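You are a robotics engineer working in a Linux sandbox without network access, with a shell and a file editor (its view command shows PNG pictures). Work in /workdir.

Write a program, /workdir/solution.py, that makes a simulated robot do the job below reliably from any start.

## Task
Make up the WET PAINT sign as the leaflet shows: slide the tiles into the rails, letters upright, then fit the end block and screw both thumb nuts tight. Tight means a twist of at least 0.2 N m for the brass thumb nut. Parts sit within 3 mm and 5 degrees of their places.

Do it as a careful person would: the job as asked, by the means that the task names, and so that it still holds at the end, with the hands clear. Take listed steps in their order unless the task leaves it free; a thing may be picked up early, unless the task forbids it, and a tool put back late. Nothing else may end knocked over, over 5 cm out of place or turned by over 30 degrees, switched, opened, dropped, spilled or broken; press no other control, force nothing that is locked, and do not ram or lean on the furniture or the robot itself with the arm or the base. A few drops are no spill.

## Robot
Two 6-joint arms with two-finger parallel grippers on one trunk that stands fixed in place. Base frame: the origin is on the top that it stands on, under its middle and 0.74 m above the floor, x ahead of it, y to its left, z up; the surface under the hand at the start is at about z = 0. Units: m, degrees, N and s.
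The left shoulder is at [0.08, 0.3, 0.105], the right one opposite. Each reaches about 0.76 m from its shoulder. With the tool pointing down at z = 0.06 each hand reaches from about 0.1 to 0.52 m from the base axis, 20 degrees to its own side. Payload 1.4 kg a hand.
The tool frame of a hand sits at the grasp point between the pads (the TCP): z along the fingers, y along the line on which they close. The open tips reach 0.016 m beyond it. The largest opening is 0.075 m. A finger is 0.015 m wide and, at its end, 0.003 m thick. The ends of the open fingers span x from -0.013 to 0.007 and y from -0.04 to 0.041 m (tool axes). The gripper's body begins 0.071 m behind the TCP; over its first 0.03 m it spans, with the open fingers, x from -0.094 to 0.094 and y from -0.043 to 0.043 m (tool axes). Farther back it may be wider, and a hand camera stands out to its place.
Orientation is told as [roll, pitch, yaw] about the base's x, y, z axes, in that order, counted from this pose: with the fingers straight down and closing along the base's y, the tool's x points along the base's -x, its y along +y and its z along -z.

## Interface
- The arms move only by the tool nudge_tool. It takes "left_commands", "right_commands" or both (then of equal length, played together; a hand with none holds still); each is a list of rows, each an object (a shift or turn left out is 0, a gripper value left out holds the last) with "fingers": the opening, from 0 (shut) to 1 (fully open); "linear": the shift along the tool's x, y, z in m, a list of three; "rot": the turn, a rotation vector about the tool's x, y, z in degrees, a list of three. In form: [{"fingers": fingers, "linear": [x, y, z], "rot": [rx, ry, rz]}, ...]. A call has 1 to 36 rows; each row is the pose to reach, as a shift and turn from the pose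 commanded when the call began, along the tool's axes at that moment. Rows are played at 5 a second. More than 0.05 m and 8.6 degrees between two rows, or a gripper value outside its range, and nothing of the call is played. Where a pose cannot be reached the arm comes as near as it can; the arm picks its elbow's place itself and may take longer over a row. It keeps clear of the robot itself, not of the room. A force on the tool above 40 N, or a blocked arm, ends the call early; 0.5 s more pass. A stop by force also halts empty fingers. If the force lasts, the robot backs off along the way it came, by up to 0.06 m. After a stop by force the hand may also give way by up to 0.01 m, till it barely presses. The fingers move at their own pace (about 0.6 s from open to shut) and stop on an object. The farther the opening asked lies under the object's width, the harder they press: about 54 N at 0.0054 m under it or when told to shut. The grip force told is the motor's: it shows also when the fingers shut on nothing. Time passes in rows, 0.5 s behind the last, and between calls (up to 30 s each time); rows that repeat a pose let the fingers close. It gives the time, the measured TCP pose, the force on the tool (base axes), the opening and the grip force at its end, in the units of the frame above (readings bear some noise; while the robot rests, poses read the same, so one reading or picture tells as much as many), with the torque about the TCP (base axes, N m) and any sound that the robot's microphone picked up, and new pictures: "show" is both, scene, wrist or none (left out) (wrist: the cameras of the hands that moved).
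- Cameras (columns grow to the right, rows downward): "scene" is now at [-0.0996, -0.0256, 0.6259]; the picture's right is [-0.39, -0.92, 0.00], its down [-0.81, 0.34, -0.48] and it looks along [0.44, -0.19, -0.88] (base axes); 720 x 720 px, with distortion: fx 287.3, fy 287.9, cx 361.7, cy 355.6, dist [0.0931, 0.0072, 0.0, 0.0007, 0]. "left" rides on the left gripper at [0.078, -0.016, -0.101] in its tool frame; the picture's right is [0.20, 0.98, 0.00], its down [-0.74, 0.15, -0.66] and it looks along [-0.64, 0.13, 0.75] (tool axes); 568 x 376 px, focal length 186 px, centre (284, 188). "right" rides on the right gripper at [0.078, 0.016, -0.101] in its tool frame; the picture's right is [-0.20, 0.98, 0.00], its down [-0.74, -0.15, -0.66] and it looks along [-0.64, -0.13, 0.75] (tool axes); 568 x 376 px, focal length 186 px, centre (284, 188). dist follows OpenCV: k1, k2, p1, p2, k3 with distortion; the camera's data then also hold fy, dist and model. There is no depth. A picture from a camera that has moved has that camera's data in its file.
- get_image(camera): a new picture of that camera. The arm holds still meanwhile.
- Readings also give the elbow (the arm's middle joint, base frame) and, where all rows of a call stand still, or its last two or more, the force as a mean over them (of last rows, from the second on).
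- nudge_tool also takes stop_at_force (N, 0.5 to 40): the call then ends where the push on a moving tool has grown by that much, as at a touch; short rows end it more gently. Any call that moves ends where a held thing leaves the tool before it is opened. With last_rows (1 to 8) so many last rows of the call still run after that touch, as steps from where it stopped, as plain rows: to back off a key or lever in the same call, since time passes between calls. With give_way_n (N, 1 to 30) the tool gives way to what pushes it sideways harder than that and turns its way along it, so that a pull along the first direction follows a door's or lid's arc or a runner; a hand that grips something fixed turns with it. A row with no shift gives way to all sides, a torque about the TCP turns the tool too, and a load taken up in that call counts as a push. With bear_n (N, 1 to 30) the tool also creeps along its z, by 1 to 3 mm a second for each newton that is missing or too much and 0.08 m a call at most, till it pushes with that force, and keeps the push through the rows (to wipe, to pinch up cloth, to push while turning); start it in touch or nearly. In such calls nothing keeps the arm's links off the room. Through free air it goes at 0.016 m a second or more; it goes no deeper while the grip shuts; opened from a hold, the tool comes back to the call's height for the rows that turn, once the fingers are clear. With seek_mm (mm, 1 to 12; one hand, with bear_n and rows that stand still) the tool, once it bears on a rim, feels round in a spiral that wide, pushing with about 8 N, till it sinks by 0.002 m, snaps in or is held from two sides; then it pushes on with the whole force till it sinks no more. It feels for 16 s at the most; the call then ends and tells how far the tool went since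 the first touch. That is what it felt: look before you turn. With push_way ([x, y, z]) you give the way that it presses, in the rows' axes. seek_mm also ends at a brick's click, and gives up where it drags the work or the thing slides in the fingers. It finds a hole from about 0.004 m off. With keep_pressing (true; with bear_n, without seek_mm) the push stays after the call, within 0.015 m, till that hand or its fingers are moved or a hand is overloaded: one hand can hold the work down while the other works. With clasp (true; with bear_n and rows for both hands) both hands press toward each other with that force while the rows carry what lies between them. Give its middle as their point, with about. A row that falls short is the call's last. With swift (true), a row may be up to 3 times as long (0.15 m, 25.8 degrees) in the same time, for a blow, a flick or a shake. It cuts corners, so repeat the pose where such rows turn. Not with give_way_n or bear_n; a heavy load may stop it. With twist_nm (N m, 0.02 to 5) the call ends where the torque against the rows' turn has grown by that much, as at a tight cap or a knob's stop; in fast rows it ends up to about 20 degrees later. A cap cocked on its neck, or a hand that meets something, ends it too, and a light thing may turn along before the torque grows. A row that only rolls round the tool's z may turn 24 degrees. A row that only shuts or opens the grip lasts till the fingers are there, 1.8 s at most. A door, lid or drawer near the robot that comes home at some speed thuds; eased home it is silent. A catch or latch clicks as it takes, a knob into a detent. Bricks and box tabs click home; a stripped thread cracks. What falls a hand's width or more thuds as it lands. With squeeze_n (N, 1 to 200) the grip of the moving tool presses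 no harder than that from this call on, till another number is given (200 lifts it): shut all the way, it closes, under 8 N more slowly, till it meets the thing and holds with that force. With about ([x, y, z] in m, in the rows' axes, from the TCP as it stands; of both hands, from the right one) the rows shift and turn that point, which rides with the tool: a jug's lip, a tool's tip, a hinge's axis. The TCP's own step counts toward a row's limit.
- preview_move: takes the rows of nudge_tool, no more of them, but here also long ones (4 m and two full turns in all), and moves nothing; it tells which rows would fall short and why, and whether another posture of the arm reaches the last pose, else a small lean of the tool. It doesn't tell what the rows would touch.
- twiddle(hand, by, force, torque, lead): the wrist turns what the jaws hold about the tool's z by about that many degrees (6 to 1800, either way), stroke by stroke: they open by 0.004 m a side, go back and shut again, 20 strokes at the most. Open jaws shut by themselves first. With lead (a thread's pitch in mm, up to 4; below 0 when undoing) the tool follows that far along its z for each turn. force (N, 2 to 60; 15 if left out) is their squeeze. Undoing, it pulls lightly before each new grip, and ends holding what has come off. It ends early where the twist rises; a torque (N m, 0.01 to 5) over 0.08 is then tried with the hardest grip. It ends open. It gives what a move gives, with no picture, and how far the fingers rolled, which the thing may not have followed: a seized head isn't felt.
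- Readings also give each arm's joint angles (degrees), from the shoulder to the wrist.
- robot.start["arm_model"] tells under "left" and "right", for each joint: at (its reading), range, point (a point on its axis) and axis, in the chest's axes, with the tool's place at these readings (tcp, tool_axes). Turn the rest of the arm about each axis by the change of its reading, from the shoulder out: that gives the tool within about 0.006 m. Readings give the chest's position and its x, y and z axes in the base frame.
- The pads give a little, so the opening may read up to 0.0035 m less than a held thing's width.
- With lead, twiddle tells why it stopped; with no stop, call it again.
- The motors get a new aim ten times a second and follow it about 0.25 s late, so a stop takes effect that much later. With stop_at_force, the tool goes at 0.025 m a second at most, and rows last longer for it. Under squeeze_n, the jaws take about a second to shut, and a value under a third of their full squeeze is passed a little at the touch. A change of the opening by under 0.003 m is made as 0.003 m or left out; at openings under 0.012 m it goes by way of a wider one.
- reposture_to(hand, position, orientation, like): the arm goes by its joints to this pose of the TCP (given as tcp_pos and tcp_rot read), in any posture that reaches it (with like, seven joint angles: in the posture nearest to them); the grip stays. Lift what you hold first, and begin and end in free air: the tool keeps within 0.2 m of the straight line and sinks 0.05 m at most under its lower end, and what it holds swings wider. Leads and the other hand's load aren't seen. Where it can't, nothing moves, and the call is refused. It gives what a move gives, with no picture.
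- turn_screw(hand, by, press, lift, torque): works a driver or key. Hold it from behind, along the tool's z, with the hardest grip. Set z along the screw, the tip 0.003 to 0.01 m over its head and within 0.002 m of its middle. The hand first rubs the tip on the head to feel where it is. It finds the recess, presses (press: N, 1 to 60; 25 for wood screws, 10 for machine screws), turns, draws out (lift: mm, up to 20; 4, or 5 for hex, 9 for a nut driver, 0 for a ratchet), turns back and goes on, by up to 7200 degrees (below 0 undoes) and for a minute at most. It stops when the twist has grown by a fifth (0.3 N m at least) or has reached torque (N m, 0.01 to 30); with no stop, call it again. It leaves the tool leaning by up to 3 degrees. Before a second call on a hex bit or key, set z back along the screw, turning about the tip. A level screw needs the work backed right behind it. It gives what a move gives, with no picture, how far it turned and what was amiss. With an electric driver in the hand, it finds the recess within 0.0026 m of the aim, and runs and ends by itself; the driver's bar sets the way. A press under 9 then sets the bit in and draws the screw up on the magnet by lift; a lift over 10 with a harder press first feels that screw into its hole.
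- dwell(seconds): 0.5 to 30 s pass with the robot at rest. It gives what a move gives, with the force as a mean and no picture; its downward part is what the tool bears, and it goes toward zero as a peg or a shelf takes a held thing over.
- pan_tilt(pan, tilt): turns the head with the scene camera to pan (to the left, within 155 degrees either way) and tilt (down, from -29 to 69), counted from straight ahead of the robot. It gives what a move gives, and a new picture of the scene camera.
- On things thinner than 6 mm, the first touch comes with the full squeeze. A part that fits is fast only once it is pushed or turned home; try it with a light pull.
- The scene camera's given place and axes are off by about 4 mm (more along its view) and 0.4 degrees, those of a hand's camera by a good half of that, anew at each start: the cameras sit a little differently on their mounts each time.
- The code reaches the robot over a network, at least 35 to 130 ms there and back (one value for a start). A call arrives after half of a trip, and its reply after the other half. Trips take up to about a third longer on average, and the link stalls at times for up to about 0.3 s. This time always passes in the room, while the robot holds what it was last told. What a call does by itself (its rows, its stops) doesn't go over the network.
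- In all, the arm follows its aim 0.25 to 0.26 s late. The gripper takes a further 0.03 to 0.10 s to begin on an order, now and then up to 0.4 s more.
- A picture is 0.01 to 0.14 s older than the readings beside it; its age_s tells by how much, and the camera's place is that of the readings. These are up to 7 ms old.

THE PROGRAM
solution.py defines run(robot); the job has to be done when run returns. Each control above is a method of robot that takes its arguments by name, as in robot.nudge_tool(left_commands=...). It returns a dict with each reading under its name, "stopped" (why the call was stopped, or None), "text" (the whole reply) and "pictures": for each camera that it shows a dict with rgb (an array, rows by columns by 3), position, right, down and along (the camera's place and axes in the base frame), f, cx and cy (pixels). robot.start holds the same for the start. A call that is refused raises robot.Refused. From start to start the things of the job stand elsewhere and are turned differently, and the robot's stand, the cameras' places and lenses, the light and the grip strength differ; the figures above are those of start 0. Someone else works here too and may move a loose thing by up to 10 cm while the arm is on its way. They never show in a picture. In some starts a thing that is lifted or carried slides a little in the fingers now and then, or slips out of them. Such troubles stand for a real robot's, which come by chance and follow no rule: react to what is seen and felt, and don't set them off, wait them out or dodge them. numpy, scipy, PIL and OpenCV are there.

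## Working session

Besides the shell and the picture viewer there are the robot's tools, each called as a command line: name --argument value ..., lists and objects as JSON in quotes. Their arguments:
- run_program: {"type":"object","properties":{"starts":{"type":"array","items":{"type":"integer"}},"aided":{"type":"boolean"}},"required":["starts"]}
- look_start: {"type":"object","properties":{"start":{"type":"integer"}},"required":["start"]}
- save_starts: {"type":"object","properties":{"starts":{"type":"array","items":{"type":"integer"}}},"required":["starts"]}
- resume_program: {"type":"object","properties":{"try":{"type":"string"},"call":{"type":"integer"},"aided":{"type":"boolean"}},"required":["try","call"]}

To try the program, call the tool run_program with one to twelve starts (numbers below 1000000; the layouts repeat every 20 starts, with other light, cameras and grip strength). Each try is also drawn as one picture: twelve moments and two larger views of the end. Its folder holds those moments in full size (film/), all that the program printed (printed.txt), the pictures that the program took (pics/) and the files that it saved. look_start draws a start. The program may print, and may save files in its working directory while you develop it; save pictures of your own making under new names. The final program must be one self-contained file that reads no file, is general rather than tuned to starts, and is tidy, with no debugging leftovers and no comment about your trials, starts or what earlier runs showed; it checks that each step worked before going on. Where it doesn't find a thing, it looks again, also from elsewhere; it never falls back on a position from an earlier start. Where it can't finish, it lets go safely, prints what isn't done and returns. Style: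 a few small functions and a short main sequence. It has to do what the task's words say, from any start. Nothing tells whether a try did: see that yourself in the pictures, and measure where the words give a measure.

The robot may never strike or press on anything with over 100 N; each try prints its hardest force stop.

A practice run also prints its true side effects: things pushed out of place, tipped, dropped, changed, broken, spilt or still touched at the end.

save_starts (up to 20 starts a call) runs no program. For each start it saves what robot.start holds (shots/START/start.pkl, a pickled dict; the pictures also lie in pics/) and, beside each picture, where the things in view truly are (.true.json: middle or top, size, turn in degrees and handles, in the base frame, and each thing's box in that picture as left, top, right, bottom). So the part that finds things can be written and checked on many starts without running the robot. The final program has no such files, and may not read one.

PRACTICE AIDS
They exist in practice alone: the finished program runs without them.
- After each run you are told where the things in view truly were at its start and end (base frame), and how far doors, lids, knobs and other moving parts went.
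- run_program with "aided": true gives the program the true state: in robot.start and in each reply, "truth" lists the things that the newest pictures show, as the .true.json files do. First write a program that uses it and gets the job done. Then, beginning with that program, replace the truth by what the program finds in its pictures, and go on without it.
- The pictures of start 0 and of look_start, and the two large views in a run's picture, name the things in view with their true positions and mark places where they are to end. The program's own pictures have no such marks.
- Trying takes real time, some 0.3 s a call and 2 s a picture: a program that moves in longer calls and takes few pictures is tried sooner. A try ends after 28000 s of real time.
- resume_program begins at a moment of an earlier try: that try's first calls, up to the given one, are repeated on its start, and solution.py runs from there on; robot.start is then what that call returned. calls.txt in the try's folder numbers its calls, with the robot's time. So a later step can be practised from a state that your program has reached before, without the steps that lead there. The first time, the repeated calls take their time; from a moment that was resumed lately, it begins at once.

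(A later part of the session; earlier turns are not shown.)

```bash
cd /workdir && cat src/c_vision.py src/d_find.py
```

```text
# ---------------------------------------------------------------- measuring in a picture

def features(rgb):
    """Brightness and two colour ratios, so that steps between materials hardly depend on the light."""
    g = np.log(np.asarray(rgb, np.float32) + 25)
    return np.stack([0.5 * g.mean(-1), g[..., 0] - g[..., 1], g[..., 1] - g[..., 2]], -1)


def sample(image, px):
    px = px.astype(np.float32)
    return cv2.remap(image, px[..., 0], px[..., 1], cv2.INTER_LINEAR, borderMode=cv2.BORDER_REPLICATE)


class View:
    """One picture with its camera; solids are the parts of the hand in front of it, in the camera's frame."""

    def __init__(self, picture):
        self.rgb = picture["rgb"].astype(np.float32)
        self.feat = features(cv2.GaussianBlur(self.rgb, (0, 0), 0.6))
        self.pose = frame(picture["position"])
        self.pose[:3, :3] = rotation([picture["right"], picture["down"], picture["along"]])
        self.focal = np.array([picture["f"], picture.get("fy", picture["f"])])
        self.centre = np.array([picture["cx"], picture["cy"]]) - 0.5
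        self.dist = picture.get("dist", np.zeros(5))
        self.solids, self.colours = [], COLOURS.copy()

    def project(self, points):
        q = apply(inv(self.pose), points)
        xy = q[..., :2] / np.maximum(q[..., 2:], 1e-3)
        x, y, r2 = xy[..., 0], xy[..., 1], np.minimum((xy ** 2).sum(-1), 9)
        k1, k2, p1, p2, k3 = self.dist
        skew = np.stack([2 * p1 * x * y + p2 * (r2 + 2 * x * x), p1 * (r2 + 2 * y * y) + 2 * p2 * x * y], -1)
        return (xy * (1 + r2 * (k1 + r2 * (k2 + r2 * k3)))[..., None] + skew) * self.focal + self.centre

    def inside(self, px, margin=3):
        return ((px > margin) & (px < np.array(self.rgb.shape[1::-1]) - 1 - margin)).all(-1)

    def heed_glare(self, nut):
        """Takes the colour of brass from this nut's top, if that mirrors a lamp."""
        top = apply(raised(nut.pose, nut.shape.size[2]), nut.foot(0.6, 6))
        colour = np.median(sample(self.rgb, self.project(top[None]))[0], axis=0)
        if colour[:2].min() > 200:
            self.colours[BRASS] = colour

    def contour(self, thing, scenery):
        """The thing's edge points that show here: their indices, normals and the colour step across them."""
        points = apply(thing.pose, thing.shape.points)
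        index = np.flatnonzero(self.inside(self.project(points)))
        points, tangents = points[index], thing.shape.tangents[index] @ thing.pose[:3, :3].T
        rays = points - self.pose[:3, 3]
        across = np.cross(rays, tangents)
        sine = norm(across, axis=1) / norm(rays, axis=1)
        across /= np.maximum(sine, 1e-6)[:, None] * self.focal[0]
        targets = np.vstack([points + k * across for k in (-1.2, -0.05, 0.05, 1.2)])
        bodies = [(t.pose, t.shape.solids) for t in scenery] + [(self.pose, self.solids)]
        stuff, depth = (a.reshape(4, -1) for a in cast(self.pose[:3, 3], targets, bodies))
        step = features(self.colours[stuff[3]]) - features(self.colours[stuff[0]])
        good = (stuff[0] == stuff[1]) & (stuff[2] == stuff[3]) & (stuff != HAND).all(0) & (sine > 0.25)
        good &= (abs(depth[1:3].min(0) - 1) * norm(rays, axis=1) < 2 * MM) & (norm(step, axis=1) > 0.1)
        along = self.project(points[good] + 1e-5 * tangents[good]) - self.project(points[good])
        return index[good], np.c_[-along[:, 1], along[:, 0]] / norm(along, axis=1, keepdims=True), step[good]

    def edges(self, thing, scenery, reach):
        """For each contour point the best edge within reach pixels: index, pixel, normal, strength, contrast due."""
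        index, normals, step = self.contour(thing, scenery)
        if len(index) == 0:
            return index, normals, normals, np.zeros(0), np.zeros(0)
        px, rows = self.project(apply(thing.pose, thing.shape.points[index])), np.arange(len(index))
        s = np.arange(-reach - 2, reach + 2.01, 0.5)
        grid, aside = px[:, None] + s[None, :, None] * normals[:, None], 0.8 * normals[:, None, ::-1] * [1, -1]
        feat, rgb = (sum(sample(image, grid + k * aside) for k in (-1, 0, 1)) / 3 for image in (self.feat, self.rgb))
        s, change, size = s[2:-2], feat[:, 4:] - feat[:, :-4], norm(step, axis=1, keepdims=True)
        match = np.einsum("nsc,nc->ns", change, step / size)
        score = match * np.maximum(match, 0) / (norm(change, axis=2) + 1e-6) / size
        best = (np.minimum(score, 0.6 + 0.3 * score) * np.exp(-0.4 * (s / reach) ** 2))[:, 2:-2].argmax(1) + 2
        change = rgb[:, 3:-1] - rgb[:, 1:-3]
        slope = np.einsum("nsc,nc->ns", change, change[rows, best])
        peak = np.clip(best + slope[rows[:, None], best[:, None] + np.arange(-2, 3)].argmax(1) - 2, 1, len(s) - 2)
        a, b, c = (slope[rows, peak + k] for k in (-1, 0, 1))
        offset = s[peak] + 0.5 * np.clip(0.5 * (a - c) / np.minimum(a - 2 * b + c, -1e-6), -1, 1)
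        return index, px + offset[:, None] * normals, normals, score[rows, best], size[:, 0]

    def support(self, things, scenery):
        """The share of the things' outlines that lies on edges, along the worse direction; 0 if little shows."""
        marks = [np.zeros((3, 0))]
        for thing in things:
            index, target, normals, strength, contrast = self.edges(thing, scenery, 2)
            miss = ((target - self.project(apply(thing.pose, thing.shape.points[index]))) * normals).sum(1)
            marks.append([(abs(miss) < 1.2) & (strength > 0.15), abs(thing.shape.tangents[index, 0]), contrast])
        met, along_x, contrast = np.hstack(marks)
        groups = [group for group in (along_x < 0.8, along_x > 0.6) if group.sum() >= 25] + [along_x >= 0]
        weights = np.minimum(contrast, 0.7) ** 2
        return min(np.average(met[k], weights=weights[k]) for k in groups) if len(met) >= 15 else 0


def misses(view, thing, found, scale):
    """Weighted distances from a thing's outline to the edges found, and their slopes by camera and thing twist."""
    index, target, normals, strength, _ = found
    points = apply(thing.pose, thing.shape.points[index])
    px = view.project(points)
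    miss = ((target - px) * normals).sum(1)
    slope = np.stack([((view.project(points + 1e-6 * e) - px) * normals).sum(1) for e in np.eye(3)], 1) / 1e-6
    by_camera, by_thing = (np.c_[slope, np.cross(points - T[:3, 3], slope)] for T in (view.pose, thing.pose))
    weight = np.clip(strength / 0.3, 0, 1) / (1 + (miss / scale) ** 2) / max(scale, 0.7)
    return weight * miss, weight[:, None] * np.c_[-by_camera, by_thing]


def fit(view, things, scenery, prior, reaches, expected=None, ignored=()):
    """Moves the camera and the things till the outlines lie on the edges; returns the covariance of their twists.

    prior is that covariance beforehand, the camera's first, about the expected poses (else the present ones).
    """
    movers, known = [view] + things, inv(prior)
    expected = expected or [mover.pose for mover in movers]
    for reach in reaches:
        found = {thing: view.edges(thing, scenery, reach) for thing in things if thing not in ignored}
        for scale in (reach / 2, reach / 4, max(reach / 6, 0.4)):
            H, g = known.copy(), known @ np.concatenate([twist_between(m.pose, T) for m, T in zip(movers, expected)])
            for thing in found:
                miss, J = misses(view, thing, found[thing], scale)
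                rows = np.r_[:6, 6 * movers.index(thing) + np.arange(6)]
                H[np.ix_(rows, rows)] += J.T @ J
                g[rows] += J.T @ miss
            for mover, twist in zip(movers, np.linalg.solve(H, g).reshape(-1, 6)):
                mover.pose = nudged(mover.pose, twist)
    return inv(H)


def line_up(view, things, cov):
    """Tries many camera poses within the covariance, and takes the one that lays the outlines nearest to edges."""
    marks = [np.zeros((0, 9))]
    for thing in things:
        index, normals, step = view.contour(thing, things)
        wanted = normals[:, :, None] * (step / (step ** 2).sum(1, keepdims=True))[:, None]
        marks.append(np.c_[apply(thing.pose, thing.shape.points[index]), wanted.reshape(-1, 6)])
    marks = np.vstack(marks)
    marks = marks[::len(marks) // 300 + 1]
    best, random = np.zeros((1, 6)), np.random.default_rng(0)
    for blur, share, count in ((4, 1.5, 5000), (2.5, 0.4, 60), (1.8, 0.15, 40)):
        soft = cv2.GaussianBlur(view.feat, (0, 0), blur) * blur / 2.8
        slopes = np.dstack([cv2.Sobel(soft, -1, 1, 0), cv2.Sobel(soft, -1, 0, 1)])
        twists = np.vstack(best[:, None] + share * random.multivariate_normal(np.zeros(6), cov, (len(best), count)))
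        turns = Rotation.from_rotvec(twists[:, 3:]).as_matrix() @ view.pose[:3, :3]
        q = (marks[:, :3] - view.pose[:3, 3] - twists[:, None, :3]) @ turns
        px = q[..., :2] / q[..., 2:] * view.focal + view.centre
        at = np.clip(px.round().astype(int), 0, np.array(view.rgb.shape[1::-1]) - 1)
        match = np.clip(np.einsum("rnc,nc->rn", slopes[at[..., 1], at[..., 0]], marks[:, 3:]), -0.2, 0.6)
        best = twists[np.argsort(-(match * view.inside(px)).sum(1))[:40]]
    view.pose = nudged(view.pose, best[0])


# ---------------------------------------------------------------- finding things

def plan_of(shape, cell, margin):
    """How a shape looks from above, as features."""
    half = np.round((shape.size[:2] / 2 + margin) / cell).astype(int)
    fine = np.zeros((*(4 * (2 * half[::-1] + 1)), 3), np.float32)
    fine[:] = (COLOURS[TABLE] + COLOURS[TRAY]) / 2
    for outline, _, _, top, _ in sorted(shape.prisms, key=lambda prism: prism[2]):
        corners = (np.array(outline) * MM / cell + half) * 4 + 1.5
        cv2.fillPoly(fine, [corners.round().astype(np.int32)], COLOURS[top].tolist())
    coarse = cv2.resize(fine, None, fx=0.25, fy=0.25, interpolation=cv2.INTER_AREA)
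    return features(cv2.GaussianBlur(coarse, (0, 0), 0.6))


def best_match(view, kind, centre, radius, shape=None):
    """Score and pose where a thing of this kind fits best about a centre; brass glints, so its light counts less."""
    shape, weights = shape or SHAPES[kind], np.float32([0.4 if kind == "nut" else 1, 1, 1])
    cell, height = max(2 * MM, shape.size.max() / 70), {"block": 6, "nut": 9, "board": 17}.get(kind, 12) * MM
    plan = plan_of(shape, cell, 0 if kind in GLYPHS else 7 * MM)
    steps, half = int(radius / cell), np.array(plan.shape[1::-1]) // 2
    grid = np.dstack(np.meshgrid(*[np.arange(-steps - h, steps + h + 1) * cell for h in half], [height]))
    grain = np.random.default_rng(0).normal(0, 0.02, grid.shape).astype(np.float32)
    found = []
    for yaw in np.arange(0, SYMMETRY.get(kind, 360), 5) - 180:
        chart = sample(view.feat, view.project(apply(frame(centre, yaw), grid))) + grain
        _, score, _, at = cv2.minMaxLoc(cv2.matchTemplate(chart * weights, plan * weights, cv2.TM_CCOEFF_NORMED))
        found.append((score, frame(centre, yaw) @ frame((*(np.array(at) - steps) * cell, 0))))
    return max(found, key=lambda match: match[0])


def like(old, pose, kind):
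    """The pose, or its look-alike for a symmetric part that is turned most like the old one."""
    turn = yaw_of(old) - yaw_of(pose)
    return pose @ frame(yaw=turn - wrap(turn, SYMMETRY.get(kind, 360)))


def patches(view, material, smallest, longest, hidden=()):
    """Patches of a material's colour within the arms' range, off the hidden things: middle, size (mm), turn."""
    grid = np.dstack(np.meshgrid(np.arange(-50, 600, 2), np.arange(-800, 750, 2), [13])) * MM
    px = view.project(grid)
    chart, shown = sample(view.feat, px), view.inside(px)
    grey = shown & (norm(chart[..., 1:], axis=-1) < 0.2)
    light, redder, yellower = np.moveaxis(chart - (np.median(chart[grey], axis=0) if grey.any() else 0), -1, 0)
    mask = shown & {RED: redder - yellower > 0.3,
                    FACE: (light > 0.1) & (abs(redder) < 0.1) & (abs(yellower) < 0.12),
                    BRASS: (yellower > 0.45) & (redder < 0.3),
                    BROWN: (redder > 0.12) & (abs(yellower - 0.14) < 0.16) & (light < -0.08),
                    TRAY: (yellower > 0.14) & (redder < 0.28) & (light > -0.15)}[material]
    for thing in hidden:
        mask &= (abs(apply(inv(thing.pose), grid)) > thing.shape.size / 2 + 10 * MM)[..., :2].any(-1)
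    mask = cv2.morphologyEx(mask.astype(np.uint8), cv2.MORPH_OPEN, np.ones((7, 7) if material == BROWN else (1, 1)))
    count, labels, stats, _ = cv2.connectedComponentsWithStats(mask)
    boxes = [cv2.minAreaRect((grid[labels == k][:, :2] / MM).astype(np.float32))
             for k in range(1, count) if stats[k, cv2.CC_STAT_AREA] * 4 > smallest]
    return [(np.r_[middle, 0] * MM, size, turn) for middle, size, turn in boxes if max(size) < longest]


def trays_in(view, board, earlier):
    """The trays, each where it suits the picture better: at its patch of colour, or where it was before."""
    trays = earlier + [Thing("tray", frame(middle, turn + 90 * (size[0] > size[1])))
                       for middle, size, turn in patches(view, TRAY, 15000, 320, [board]) if min(size) > 190]
    for tray in trays:
        tray.doubt = level(5, 3)
        fit(view, [tray], [tray], independent(EXACT, tray.doubt), (4, 3))
    trays.sort(key=lambda tray: -view.support([tray], [tray]))
    return [tray for k, tray in enumerate(trays) if all(apart(tray, better) > 0.2 for better in trays[:k])]


def tiles_in(view):
    """The tiles that show, each red patch given the letter that suits it best among those of the sign."""
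    letters = ROWS[0][0] + ROWS[1][0]
    tried = [{letter: best_match(view, letter, middle, 8 * MM) for letter in GLYPHS}
             for middle, _, _ in patches(view, RED, 140, 64)]
    scores = np.array([[spot[letter][0] for letter in letters] for spot in tried]).reshape(-1, len(letters))
    return [Thing(letters[k], tried[i][letters[k]][1]) for i, k in zip(*linear_sum_assignment(scores, maximize=True))
            if scores[i, k] > max(0.6, scores[i].max() - 0.06)]


def parts_in(view, board):
    """The tiles, block and nuts that show, as if they lay on the table; a tile face down is a "back".

    Small patches of brass are the board's screws. On the board's busy ground a part need match less well.
    """
    parts, screwed_block = tiles_in(view), Thing("block", board.pose @ frame((-STUD_X * MM, 0, 0)))
    brass = [middle for middle, size, _ in patches(view, BRASS, 120, 70) if max(size) > 18]
    white = [middle for middle, _, _ in patches(view, FACE, 1300, 80, parts)]
    brown = [middle for middle, size, _ in patches(view, BROWN, 4000, 202, [screwed_block])
             if max(size) > 165 and min(size) < 82]
    for kind, count, least, found in (("nut", 2, 0.66, brass), ("back", 1, 0.52, white), ("block", 1, 0.42, brown)):
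        tried = sorted((best_match(view, kind, middle, 22 * MM) for middle in found), key=lambda match: -match[0])
        parts += [Thing(kind, pose) for score, pose in tried[:count]
                  if score > least - 0.12 * (clearance(pose[None, :3, 3], [board])[0] < 5 * MM)]
    return parts


def how_it_lies(view, nut, things):
    """The nut as a picture from close by shows it: upright, or in one of the ways in which it may have fallen."""
    scenery, eye = [thing for thing in things if thing is not nut], view.pose
    seen = best_match(view, "nut", nut.pose[:3, 3], 30 * MM)[1][:3, 3]
    middle, tried = seen + (0, 0, 9 * MM), []
    for kind, turn in [("nut", 0), ("upturned nut", 0)] + [("standing nut", turn) for turn in range(0, 360, 30)]:
        guess = Thing(kind)
        along_sight = (RIM_HEIGHT[kind] - 9) * MM / (eye[2, 3] - middle[2])
        guess.pose = frame((*(middle + along_sight * (eye[:3, 3] - middle))[:2], seen[2]), turn)
        fit(view, [guess], scenery + [guess], independent(EXACT, spread(3, 1, 2, 10)), (5, 3, 2))
        tried.append((view.support([guess], scenery + [guess]), guess))
    return tried


class Bench:
    """What is known to be on the table.

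    Parts go from loose to fitted (on the board, still movable) to fixed (one body with the board).
    """

    def __init__(self):
        self.board, self.trays, self.loose, self.fitted, self.fixed = Thing("board"), [], [], [], []

    @property
    def things(self):
        return [self.board] + self.fitted + self.trays + self.loose

    def seat(self, x, y, z):
        """The pose of a part at this place on the board (mm)."""
        return self.board.pose @ frame(np.array([x, y, z]) * MM)

    def place_of(self, thing):
        """Where on the board a thing is (mm), and how it is turned against it."""
        T = inv(self.board.pose) @ thing.pose
        return *(T[:3, 3] / MM), yaw_of(T)

    def mount(self, part):
        self.loose.remove(part)
        self.fitted.append(part)

    def fix(self, parts):
        self.board.shape = joined(self.board, parts)
        self.fixed += [(part.kind, inv(self.board.pose) @ part.pose) for part in parts]
        self.loose = [part for part in self.loose if part not in parts]
        self.fitted = [part for part in self.fitted if part not in parts]

    def survey(self, view):
        """Finds everything anew in a picture of the whole table; parts that it does not show stay as they were."""
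        score, pose = best_match(view, "board", (0.3, 0, 0), 0.4, joined(self.board, self.fitted))
        if score < 0.5:
            raise Trouble("the board is not to be seen")
        shift = pose @ inv(self.board.pose)
        for thing in [self.board] + self.fitted:
            thing.pose, thing.doubt = shift @ thing.pose, level(5, 3)
        earlier = [part for part in self.loose if part.pose[2, 3] < 30 * MM and part.kind != "back"]
        self.loose, self.trays = [], trays_in(view, self.board, self.trays)
        self.add_seen(view)
        flat = [thing for thing in self.things if thing.doubt[2] < MM]
        fit(view, flat, self.things, independent(EXACT, *[thing.doubt for thing in flat]), (3, 2, 2))
        for old in earlier:
            old.doubt = np.maximum(old.doubt, level(5, 3))
            for part in self.loose:
                if part.kind == old.kind and apart(part, old) < 30 * MM:
                    part.pose = like(old.pose, part.pose, part.kind)
        self.add(earlier)

    def add_seen(self, view):
        parts = parts_in(view, self.board)
        for part in parts:
            self.lay(part, view.pose[:3, 3])
        self.add(parts)

    def add(self, parts):
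        """Adds those of the parts that are not known yet."""
        known = self.loose + self.fitted + [Thing(kind, self.board.pose @ place) for kind, place in self.fixed]
        kinds = [thing.kind for thing in known]
        for part in parts:
            gaps = {thing: apart(thing, part) for thing in known if thing.kind == part.kind}
            if min(gaps.values(), default=np.inf) < 1.3 * part.shape.size[0]:
                known.remove(min(gaps, key=gaps.get))
            elif kinds.count(part.kind) < STOCK.count(part.kind):
                self.loose.append(part)
                kinds.append(part.kind)

    def lay(self, part, eye):
        """Moves a part along the line of sight, from the table onto what lies under it or would hide it."""
        foot, top = apply(part.pose, part.foot(0.8, 13)), (0, 0, part.shape.size[2])
        bodies = [(thing.pose, thing.shape.solids) for thing in [self.board] + self.trays]
        hidden = np.mean(cast(eye, foot + top, bodies)[1] < 1) > 0.4
        source = eye - top if hidden else part.pose[:3, 3] + (0, 0, 1)
        heights = source[2] * (1 - np.minimum(cast(source, foot, bodies)[1], 1))
        part.pose = frame((eye - part.pose[:3, 3]) * np.median(heights) / eye[2]) @ part.pose
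        if heights.max() > 6 * MM:
            part.doubt = spread(6, 5, 8, 4)
```

```bash
cd /workdir && cat src/e_arm.py src/f_plan.py
```

```text
# ---------------------------------------------------------------- the arms

DOWN = np.diag([-1.0, 1, -1, 1])
JOINTS = [0, 1, 3, 4, 5, 6]
FULL_OPENING, FINGER_TIP, CARRY_HEIGHT = 75 * MM, 16 * MM, 70 * MM
SHOULDER_OUT, UPPER_ARM, FOREARM, WRIST_LINK, FOREARM_SET = 0.02, 0.264, 0.2523, 0.0741, np.radians(13.74)
POSTS = np.array([(0.1, 0.3), (0, 0), (0.1, -0.3)])
WRIST_IN_TOOL, LEAST_ELBOW = np.array([-0.044, 0, -0.1663, 1]), np.radians(29)


def hand_solids(tool_in_camera, opening):
    """What the gripper may hide from its own camera."""
    parts = [[(x, y, z) for x in (-40, 22) for y in (-48, 48) for z in (-69, -170)]]
    for side in (-1, 1):
        rings = (((-7, 9.5), (-1, 3), 18), ((-15, 10), (-1, 5), 9), ((-64, 14), (-1, 27), -70))
        parts.append([(x, side * (opening / 2 / MM + y), z) for xs, ys, z in rings for x in xs for y in ys])
    return [(hull_planes(apply(tool_in_camera, np.array(part) * MM)), HAND, HAND) for part in parts]


class Linkage:
    """The geometry of one arm, and the errors of its readings as its camera has measured them.

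    The errors are the offsets of the six joints, a twist of the arm's foot and a twist of its flange.
    rest is what they leave unexplained at the place of the last picture.
    """

    def __init__(self, start, hand):
        model, chest = start["arm_model"][hand], np.array(start["chest position"])
        self.hand, self.inward = hand, 1 if hand == "right" else -1
        self.zero, self.limits = np.radians(model["at"])[JOINTS], np.radians(model["range"])[JOINTS]
        self.limits[2, 0] = LEAST_ELBOW
        self.points, self.axes = np.array(model["point"])[JOINTS] + chest, np.array(model["axis"])[JOINTS]
        self.axes /= norm(self.axes, axis=1, keepdims=True)
        self.tool = frame(np.array(model["tcp"]) + chest)
        self.tool[:3, :3] = rotation(model["tool_axes"])
        self.base = self.points[0, :2]
        self.forget()

    def forget(self):
        """Drops what has been measured; returns the covariance of the errors, which are least in the arm's middle."""
        self.errors, self.rest, self.rest_at = np.zeros(18), np.zeros(6), np.zeros(3)
        mix = np.eye(18)
        mix[6:9] -= self.slopes(self.posture(self.around(0, 0.31, 0.1)), np.eye(4))[:3]
        mix[6:9, 6:9] = np.eye(3)
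        offsets = np.radians([0.8, 1.2, 1.2, 4, 2, 2])
        return mix @ independent(offsets, spread(4, 4, 1, 0.4), spread(1.5, 1.5, 0.6, 0.6)) @ mix.T

    def correct(self, change):
        self.errors = self.errors + change

    def forward(self, joints):
        """Tool pose and Jacobian at these joint angles."""
        T, points, axes = np.eye(4), np.zeros((6, 3)), np.zeros((6, 3))
        for k, R in enumerate(Rotation.from_rotvec(self.axes * (joints - self.zero)[:, None]).as_matrix()):
            points[k], axes[k] = apply(T, self.points[k]), T[:3, :3] @ self.axes[k]
            T[:3, 3], T[:3, :3] = points[k] - T[:3, :3] @ R @ self.points[k], T[:3, :3] @ R
        T = T @ self.tool
        return T, np.vstack([np.cross(axes, T[:3, 3] - points).T, axes.T])

    def posture(self, T):
        """Rough joint angles for any array of tool poses; the elbow stays straight where they are too far."""
        x, y, z = np.moveaxis(T[..., :3, :] @ WRIST_IN_TOOL - (*self.base, self.points[1, 2]), -1, 0)
        swing = np.arctan2(y, x)
        cos, sin = np.cos(swing)[..., None], np.sin(swing)[..., None]
        ahead, aside = cos * T[..., 0, :3] + sin * T[..., 1, :3], cos * T[..., 1, :3] - sin * T[..., 0, :3]
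        dip = np.arctan2(-T[..., 2, 2], ahead[..., 2])
        out, up = np.hypot(x, y) - SHOULDER_OUT - WRIST_LINK * np.cos(dip), z + WRIST_LINK * np.sin(dip)
        stretch = (out ** 2 + up ** 2 - UPPER_ARM ** 2 - FOREARM ** 2) / (2 * UPPER_ARM * FOREARM)
        bend = np.arccos(np.clip(stretch, -1, 1))
        upper = np.arctan2(up, out) + np.arctan2(FOREARM * np.sin(bend), UPPER_ARM + FOREARM * np.cos(bend))
        tip, roll = np.arcsin(aside[..., 2]), np.arctan2(aside[..., 0], aside[..., 1])
        return np.stack([self.inward * swing, np.pi / 2 - upper, bend + FOREARM_SET, dip + upper - bend - FOREARM_SET,
                         np.pi / 2 - self.inward * tip, self.inward * roll], -1)

    def inverse(self, T):
        """Exact joint angles for one tool pose."""
        joints = self.posture(T)
        for _ in range(4):
            there, J = self.forward(joints)
            joints = joints + np.linalg.solve(J.T @ J + 1e-6 * np.eye(6), J.T @ twist_between(there, T))
            joints[2] = max(joints[2], FOREARM_SET + 0.1)
        return joints

    def ends(self, errors):
        """The errors of foot and flange as poses."""
        foot = frame((*self.base, 0))
        return nudged(foot, errors[6:12]) @ inv(foot), nudged(np.eye(4), errors[12:])

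    def modelled(self, joints, errors):
        foot, flange = self.ends(errors)
        return foot @ self.forward(joints + errors[:6])[0] @ flange

    def slopes(self, joints, mount):
        """How the errors twist something that rides on the tool."""
        T, *others = (self.modelled(joints, self.errors + step) @ mount for step in 1e-6 * np.eye(19, 18, -1))
        return np.array([twist_between(T, other) for other in others]).T / 1e-6

    def rest_near(self, T):
        return self.rest * np.exp(-(norm(T[:3, 3] - self.rest_at) / 0.2) ** 2)

    def truly(self, joints):
        """The true pose of the tool where the motors read these angles."""
        T = self.modelled(joints, self.errors)
        return nudged(T, self.rest_near(T))

    def solve(self, T):
        """The angles that the motors read where the tool truly is at T."""
        foot, flange = self.ends(self.errors)
        return self.inverse(inv(foot) @ nudged(T, -self.rest_near(T)) @ inv(flange)) - self.errors[:6]

    def angles(self, T):
        """The same, roughly, for any array of true poses."""
        foot, flange = self.ends(self.errors)
        return self.posture(inv(foot) @ T @ inv(flange)) - self.errors[:6]

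    def room(self, T):
        """Degrees left to the nearest end of a joint at these true poses."""
        joints = self.angles(T)
        return np.degrees(np.minimum(joints - self.limits[:, 0], self.limits[:, 1] - joints).min(-1))

    def strain(self, T):
        """How hard true poses are for the arm: 0 in easy reach, infinite out of it."""
        room, near_mast = self.room(T), np.maximum(np.degrees(self.angles(T)[..., 0]) - 60, 0)
        near_foot = np.maximum(0.18 - norm(T[..., :2, 3] - self.base, axis=-1), 0)
        cost = (np.maximum(14 - room, 0) / 4) ** 2 + (near_mast / 10) ** 2 + (near_foot / 0.04) ** 2
        return np.where(room > 2.5, cost, np.inf)

    def leaned(self, T):
        """T, or T leaned about the finger tips as far as the arm's reach asks."""
        swing = self.inward * self.posture(T)[0]
        for lean in np.radians(np.arange(0, 50, 2)):
            turned = nudged(T, lean * np.array([0, 0, 0, np.sin(swing), -np.cos(swing), 0]))
            turned[:3, 3] += FINGER_TIP * (T[:3, 2] - turned[:3, 2])
            if self.room(turned) > 2:
                return turned
        return T

    def around(self, swing, radius, height, roll=0):
        """An upright tool pose, with the wrist at this radius from the arm's base, swung toward the mast."""
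        wrist = frame((*self.base, height), self.inward * swing) @ frame((radius, 0, 0), roll) @ DOWN
        return self.leaned(wrist @ frame((-WRIST_IN_TOOL[0], 0, 0)))

    def gate(self, T):
        """A pose near T from which the hand can swing and roll clear of the mast and of its own shoulder."""
        swing, radius = np.degrees(self.posture(T)[0]), norm((T @ WRIST_IN_TOOL)[:2] - self.base)
        now, clear = (frame((*self.base, 0), self.inward * angle) for angle in (swing, min(swing, 55)))
        return self.leaned(clear @ frame((max(0.25 - radius, 0), 0, 0)) @ inv(now) @ T)


class Arm(Linkage):
    """One arm, moved in true poses. held is the part in its hand, grip the tool's pose in that part's frame."""

    def __init__(self, robot, hand):
        super().__init__(robot.start, hand)
        self.robot, self.parked, self.barred = robot, False, False
        self.held = self.grip = self.came_from = None
        self.take(robot.start)
        self.aim, self.lens, self.lens_support = self.read, np.eye(4), 0

    def take(self, reply):
        """Notes a reply's readings."""
        roll, pitch, yaw = reply[self.hand + "_tcp_rot"]
        self.readings = reply[self.hand + "_joint angles"]
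        self.read = frame(reply[self.hand + "_tcp_pos"], yaw, pitch, roll) @ DOWN
        self.opening, self.twist = reply[self.hand + "_grip_width"], reply[self.hand + "_wrist_torque"][2]
        self.joints = self.inverse(self.read)
        self.carry()

    def carry(self):
        self.pose = self.truly(self.joints)
        if self.held:
            self.held.pose = self.pose @ inv(self.grip)

    def seen_at(self, tool):
        """Notes the true pose of the tool that a picture has shown."""
        self.rest, self.rest_at = twist_between(self.modelled(self.joints, self.errors), tool), tool[:3, 3]
        self.carry()

    def commands(self, aims, opening=None):
        """The rows that lead through these poses; their turn counts on past half a revolution."""
        rows, last = [], np.zeros(3)
        fingers = {} if opening is None else {"fingers": float(min(opening / FULL_OPENING, 1))}
        for aim in aims:
            shift, turn = np.split(twist_between(np.eye(4), inv(self.aim) @ aim), 2)
            last = min(turn, turn * (1 - 2 * np.pi / max(norm(turn), 1e-9)), key=lambda way: norm(way - last))
            rows.append({"linear": shift.tolist(), "rot": np.degrees(last).tolist(), **fingers})
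        return {self.hand + "_commands": rows}

    def play(self, aims, opening=None, **options):
        """Commands a list of poses, as read. Tells whether a twist stopped them; any other stop is Trouble."""
        for first in range(0, len(aims), 36):
            part = aims[first:first + 36]
            reply = self.robot.nudge_tool(**self.commands(part, opening), **options)
            self.take(reply)
            self.barred = "out of reach" in reply["text"]
            self.aim = self.read if reply["stopped"] or self.barred else part[-1]
            if self.held and self.opening < self.held.shape.size[0] - 6 * MM:
                self.held = None
                raise Trouble(f"a part slipped out of the {self.hand} hand")
            if reply["stopped"] and "twist_nm" in options and "torque grew" in reply["stopped"]:
                return True
            if reply["stopped"]:
                raise Trouble(reply["stopped"])
        return False

    def resync(self):
        """Commands the aim once more as a pose in the base frame, since stops shift the pose that rows count from."""
        turns = Rotation.from_matrix((self.aim @ DOWN)[:3, :3]).as_euler("xyz", degrees=True)
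        with contextlib.suppress(self.robot.Refused):
            self.take(self.robot.reposture_to(hand=self.hand, position=self.aim[:3, 3].tolist(),
                                              orientation=turns.tolist(), like=self.readings))

    def follow(self, goals, step=30 * MM, turn=5.5, **options):
        """Goes through true poses, the joints turning evenly between them and the height changing evenly too."""
        aims, last = [], self.joints
        for goal in goals:
            joints = self.solve(goal)
            way = np.array([self.forward(q)[0] for q in np.linspace(last, joints, 7)])
            steps = np.reshape([twist_between(a, b) for a, b in zip(way, way[1:])], (6, 2, 3))
            count = int(6 * (norm(steps, axis=2) / (step, np.radians(turn))).max()) + 1
            for share in np.arange(1, count + 1) / count:
                aims.append(self.forward(last + (joints - last) * share)[0])
                aims[-1][2, 3] = way[0, 2, 3] + (way[-1, 2, 3] - way[0, 2, 3]) * share
            last = joints
        return self.play(aims, **options)

    def line(self, goal, step=10 * MM, **options):
        """Moves the tool straight to a true pose."""
        twist = twist_between(self.pose, goal)
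        count = int(norm(twist[:3]) / step) + 1
        return self.follow([nudged(self.pose, twist * k / count) for k in range(1, count + 1)], **options)

    def rise(self, height):
        """Lifts the hand; where the robot bars that, next to the arm's own foot, it first slides outward."""
        outward = self.read[:2, 3] - self.base
        if norm(outward) < 0.16 and self.short_rows([self.leaned(raised(self.pose, height))]):
            self.line(frame((*outward / norm(outward) * 25 * MM, 4 * MM)) @ self.pose)
        self.line(self.leaned(raised(self.pose, height)))
        self.resync()

    def settle(self, goal, within, tries=8):
        """Creeps to a true pose against the joints' friction and sag; returns the twist that is left."""
        for _ in range(tries):
            if (abs(twist_between(self.pose, goal)) <= within).all():
                break
            short = twist_between(self.read, self.forward(self.solve(goal))[0])
            lead = twist_between(self.read, self.aim) + 0.9 * short
            self.play([nudged(self.read, np.clip(lead, -spread(7, 6, 2.5, 2.5), spread(7, 16, 2.5, 2.5)))])
        return twist_between(self.pose, goal)

    def arrive(self, goal, within, tries=8, step=10 * MM):
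        """Goes straight to a true pose that nothing should bar, and settles there."""
        self.line(goal, step)
        self.settle(goal, within, tries)
        short = self.settle(goal, spread(3, 2.5, 4, 4), 4)
        if norm(short[:2]) > 5 * MM or short[2] < -3 * MM:
            raise Trouble(f"the {self.hand} hand does not get to its place")

    def fingers(self, opening):
        self.play([self.aim], opening)

    def travel(self, goal, **options):
        """Goes over everything on the table to a true pose."""
        start = self.around(0, 0.25, 0.16) if self.parked else self.pose
        start, end = (self.leaned(raised(T, max(CARRY_HEIGHT - T[2, 3], 0))) for T in (start, goal))
        way = [self.around(-100, 0.25, 0.16)] if self.parked else []
        near = abs(self.posture(start) - self.posture(end)).max() < np.radians(20)
        way += [start] + ([] if near else [self.gate(T) for T in (start, end)]) + [end, goal]
        self.parked = False
        self.follow(way, **options)

    def park(self):
        """Swings out to the side, clear of the other arm and of the scene camera's view."""
        if not self.parked:
            start = self.leaned(raised(self.pose, max(CARRY_HEIGHT - self.pose[2, 3], 0)))
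            swing = min(np.degrees(self.joints[0]), 55)
            self.follow([start, self.gate(start), self.around(swing, 0.25, 0.16),
                         self.around(-100, 0.25, 0.16), self.around(-100, 0.31, 0.16)])
            self.fingers(FULL_OPENING)
            self.resync()
            self.parked = True

    def short_rows(self, poses):
        """The numbers of those true poses, taken in turn, that the robot says it would not reach."""
        text = self.robot.preview_move(**self.commands([self.forward(self.solve(T))[0] for T in poses]))["text"]
        return [int(row) for row in re.findall(r"\d+", text.split("(")[0])]

    def can(self, poses, opening, margin):
        """Whether the robot itself is out of the way at these true poses, even this much nearer to its posts."""
        if abs(self.opening - opening) > 5 * MM:
            self.fingers(opening)
        swings = np.linspace(min(np.degrees(self.joints[0]), 55), min(np.degrees(self.posture(poses[0])[0]), 55), 4)
        way = [self.around(swing, 0.3, 0.1) for swing in swings] + [self.gate(poses[0])]
        tested = [frame((*margin * gap / norm(gap), 0)) @ T
                  for T in poses for gap in sorted(POSTS - T[:2, 3], key=norm)[:2]]
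        return all(row <= len(way) for row in self.short_rows(way + tested))

    def find_lens(self, view):
        """Measures from the open fingers how the camera sits against its given place; the clearest picture counts."""
        given, fingers = view.pose, [Thing("fingers", self.read)]
        fit(view, fingers, fingers, independent(spread(2.5, 3, 0.25, 0.25), EXACT), (10, 6, 4, 3, 2, 2))
        support = view.support(fingers, fingers)
        if support > self.lens_support:
            self.lens, self.lens_support = inv(given) @ view.pose, support
        view.pose = given

    def view(self):
        """A new picture from the hand's camera, placed where the camera is believed to be."""
        view = View(self.robot.get_image(camera=self.hand)["pictures"][self.hand])
        if self.opening > FULL_OPENING - 0.3 * MM:
            self.find_lens(view)
        view.mount, self.rest = inv(self.read) @ view.pose @ self.lens, np.zeros(6)
        self.carry()
        view.pose, view.solids = self.pose @ view.mount, hand_solids(inv(view.mount), self.opening)
        return view


# ---------------------------------------------------------------- learning from the hand cameras

LEAST_SUPPORT = dict.fromkeys(SHAPES, 0.55) | {"board": 0.36, "block": 0.4, "back": 0.4, "blank": 0.3, "nut": 0.45}
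JITTER, DRIFT = spread(1.2, 1, 0.25, 0.25), spread(0.3, 0.05, 0.03, 0.15)


def shows(view, thing, things):
    """Whether a thing's outline lies on the picture's edges. The parts on the board count for the edges they hide."""
    riders = [part for part in things if thing.kind == "board" and part.pose[2, 3] > 10 * MM]
    return any(view.support([thing] + more, things) > LEAST_SUPPORT[thing.kind] for more in ([], riders))


def match_view(view, things, wanted, prior, effort):
    """Fits camera and things to a picture; returns whether the wanted thing (or any) shows, and the covariance."""
    expected = [mover.pose for mover in [view] + things]
    if effort or np.degrees(np.diag(prior)[3:6].max() ** 0.5) > 1:
        line_up(view, things, prior[:6, :6])
    if effort == 2 and wanted and wanted.kind in STOCK:
        score, pose = best_match(view, wanted.kind, wanted.pose[:3, 3], 35 * MM)
        wanted.pose = like(wanted.pose, pose, wanted.kind) if score > 0.55 else wanted.pose
    fit(view, things, things, prior, (8, 5, 3, 2), expected)
    unseen = [thing for thing in things if not shows(view, thing, things)]
    cov = fit(view, things, things, prior, (2,), expected, unseen)
    return (wanted not in unseen if wanted else view.support(things, things) > 0.55), cov


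class Belief:
    """A Kalman filter over the errors of both arms and the poses of the things."""

    def __init__(self, arms):
        self.arms, self.cov = arms, block_diag(*[arm.forget() for arm in arms])
        for arm in arms:
            arm.carry()
        self.drop_things()

    def drop_things(self):
        self.rows = {arm: np.arange(18) + 18 * k for k, arm in enumerate(self.arms)}
        self.cov = self.cov[:36, :36]

    def expect(self, arm, view, things, jitter):
        """How the twists of camera and things hang on the filter's state, and their covariance."""
        for thing in things:
            if thing not in self.rows:
                self.rows[thing], self.cov = np.arange(6) + len(self.cov), np.pad(self.cov, (0, 6))
            self.cov[self.rows[thing], self.rows[thing]] += thing.doubt ** 2
            thing.doubt = DRIFT
        picks = np.eye(len(self.cov))
        camera = arm.slopes(arm.joints, view.mount) @ picks[self.rows[arm]]
        A = np.vstack([camera] + [picks[self.rows[thing]] for thing in things])
        return A, A @ self.cov @ A.T + independent(jitter, np.zeros(6 * len(things)))

    def update(self, A, prior, twists, cov):
        gain = self.cov @ A.T @ inv(prior)
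        change = gain @ twists
        self.cov = self.cov - gain @ (prior - cov) @ gain.T
        self.cov = (self.cov + self.cov.T) / 2 + np.diag((0.1 * change) ** 2)
        for owner, rows in self.rows.items():
            owner.correct(change[rows])

    def measure(self, arm, view, things, wanted, effort):
        """Learns from a picture if it shows the wanted thing (or any, with none); effort widens the search."""
        if wanted and effort:
            wanted.doubt = spread(8, 3, 6, 4) if effort == 2 and wanted.kind in STOCK else level(4 * effort, 2 * effort)
        A, prior = self.expect(arm, view, things, JITTER * (1 + 2 * effort))
        movers = [view] + things
        expected = [mover.pose for mover in movers]
        good, cov = match_view(view, things, wanted, prior, effort)
        tool = view.pose @ inv(view.mount)
        twists = np.concatenate([twist_between(T, mover.pose) for mover, T in zip(movers, expected)])
        for mover, T in zip(movers, expected):
            mover.pose = T
        if good:
            self.update(A, prior, twists, cov)
            view.pose = tool @ view.mount
            arm.seen_at(tool)
        return good


# ---------------------------------------------------------------- choosing hand, grip and way

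LEANS = (0, 8, -8, 16, -16, 24, -24, 32, -32)
RELAY_COST, ROBOT_FRONT = 8, 0.115
PLAY = np.array([16, 8, 50]) * MM


def grips_of(turns, above):
    """Tool poses in a part's frame, the finger tips this far (mm) above its foot, and the cost of their lean."""
    choices = list(itertools.product(turns, LEANS))
    grips = [frame((0, 0, above * MM), turn, lean) @ frame((0, 0, FINGER_TIP)) @ DOWN for turn, lean in choices]
    return np.array(grips), np.array([(lean / 10) ** 2 for _, lean in choices])


def chance(shape, setbacks):
    """Extra costs that make a repeated attempt differ from the one before."""
    return np.random.default_rng(setbacks).random(shape) * 2 * setbacks


def across(grip):
    """Whether a grip closes along the part's x."""
    return abs(grip[..., 0, 1]) > 0.7


def crowding(part, grip, opening, things):
    """The cost of bringing the fingers close to other things, as they come down open and shut on the part."""
    shut, wide_open = part.shape.size[0 if across(grip) else 1] / 2 / MM + 3, opening / 2 / MM
    points = [(x, side * y, z) for z, x0, x1, thick in FINGER_CUTS for x in np.linspace(x0, x1, 3)
              for y in np.linspace(shut, wide_open + thick + 2, 4) for side in (-1, 1)]
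    gap = clearance(apply(part.pose @ grip, np.array(points) * MM), [t for t in things if t is not part]).min()
    return max(5 - gap / MM, 0) ** 2 / 2


def strains(arms, sites, grips):
    """The worst strain along each site's poses, by arm, site and grip."""
    return np.array([arm.strain(sites[:, :, None] @ grips).max(1) for arm in arms])


def free_spots(part, things):
    """Places on the bare table between the arms with room for the part and the fingers: from above, then down."""
    spots = np.array([frame((x, y, 0), yaw) for x in np.arange(0.14, 0.43, 0.02) for y in np.arange(-0.24, 0.25, 0.02)
                      for yaw in range(0, 360, 30)])
    outline = apply(spots, part.foot(1.1, 3) + (0, 0, 2 * MM))
    clear = clearance(outline, [t for t in things if t is not part]).min(1) > 20 * MM
    spots = spots[clear & (outline[..., 0].min(1) > ROBOT_FRONT)]
    return np.stack([raised(spots, 20 * MM), spots], 1)


def easiest(arms, costs, sites, grips, width, source=None, openings=None, margin=6 * MM):
    """The cheapest arm, site and grip that keep clear of the robot itself; the other arm is parked for it.

    The fingers are width apart at the sites. Choices that turn out to be barred there become infinite in costs.
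    """
    known, doubts = {}, np.zeros_like(costs)

    def can(arm, poses, opening):
        key = arm.hand, poses.tobytes(), opening
        if key not in known:
            known[key] = arm.can(poses, opening, margin)
        return known[key]

    while np.isfinite(costs.min()) and len(known) < 400:
        a, site, grip = np.unravel_index((costs + doubts).argmin(), costs.shape)
        arms[1 - a].park()
        if source is not None and not can(arms[a], source @ grips[grip], openings[grip]):
            costs[a, :, grip] = np.inf
        elif not can(arms[a], sites[site] @ grips[grip], width):
            costs[a, site, (grips == grips[grip]).all((1, 2))] = np.inf
            doubts[a, site] += 0.3
        else:
            return arms[a], site, grip
        doubts[a] += 0.3
    raise Trouble("no hand reaches the place")


def plan_move(arms, things, part, places, setbacks):
    """Arm, grip and opening that take a part to one of the places, or to a spot from which a hand can.

    Also returns the index of that place or the pose of that spot. After setbacks the choice varies.
    """
    turns = {"nut": range(0, 360, 30), "block": (90, 270)}.get(part.kind, range(0, 360, 90))
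    grips, leans = grips_of(turns, 5.5 if part.kind in ("nut", "block") else 4.5)
    width, fitting = part.shape.size[0], across(grips) | (part.kind == "nut")
    source = np.array([raised(part.pose, 15 * MM), part.pose])
    take = strains(arms, source[None], grips) + leans + np.where(fitting, 0, 5)
    sites, put = places, strains(arms, places, grips) + np.where(fitting, leans, np.inf)
    if setbacks or (take + put).min() > 2:
        finisher, place, last = easiest(arms, put, places, grips, width)
        spots, k = free_spots(part, things), arms.index(finisher)
        there = strains(arms, spots, grips)
        onward = there[k, :, last, None] + put[k, place, last] + leans[last] + RELAY_COST
        sites, put = [*places, *spots], np.concatenate([put, there + leans + onward], 1)
    openings = np.minimum(np.where(fitting, *part.shape.size[:2])[:, None] + PLAY, FULL_OPENING).ravel()
    grips, costs = grips.repeat(len(PLAY), 0), (take + put).repeat(len(PLAY), 2)
    costs += [crowding(part, *choice, things) + k % len(PLAY) for k, choice in enumerate(zip(grips, openings))]
    costs += chance((2, 1, len(grips)), setbacks) + chance((len(sites), 1), setbacks) / 3
    arm, site, grip = easiest(arms, costs, sites, grips, width, source, openings, (6 - setbacks) * MM)
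    return arm, grips[grip], openings[grip], (site if site < len(places) else sites[site][1])
```

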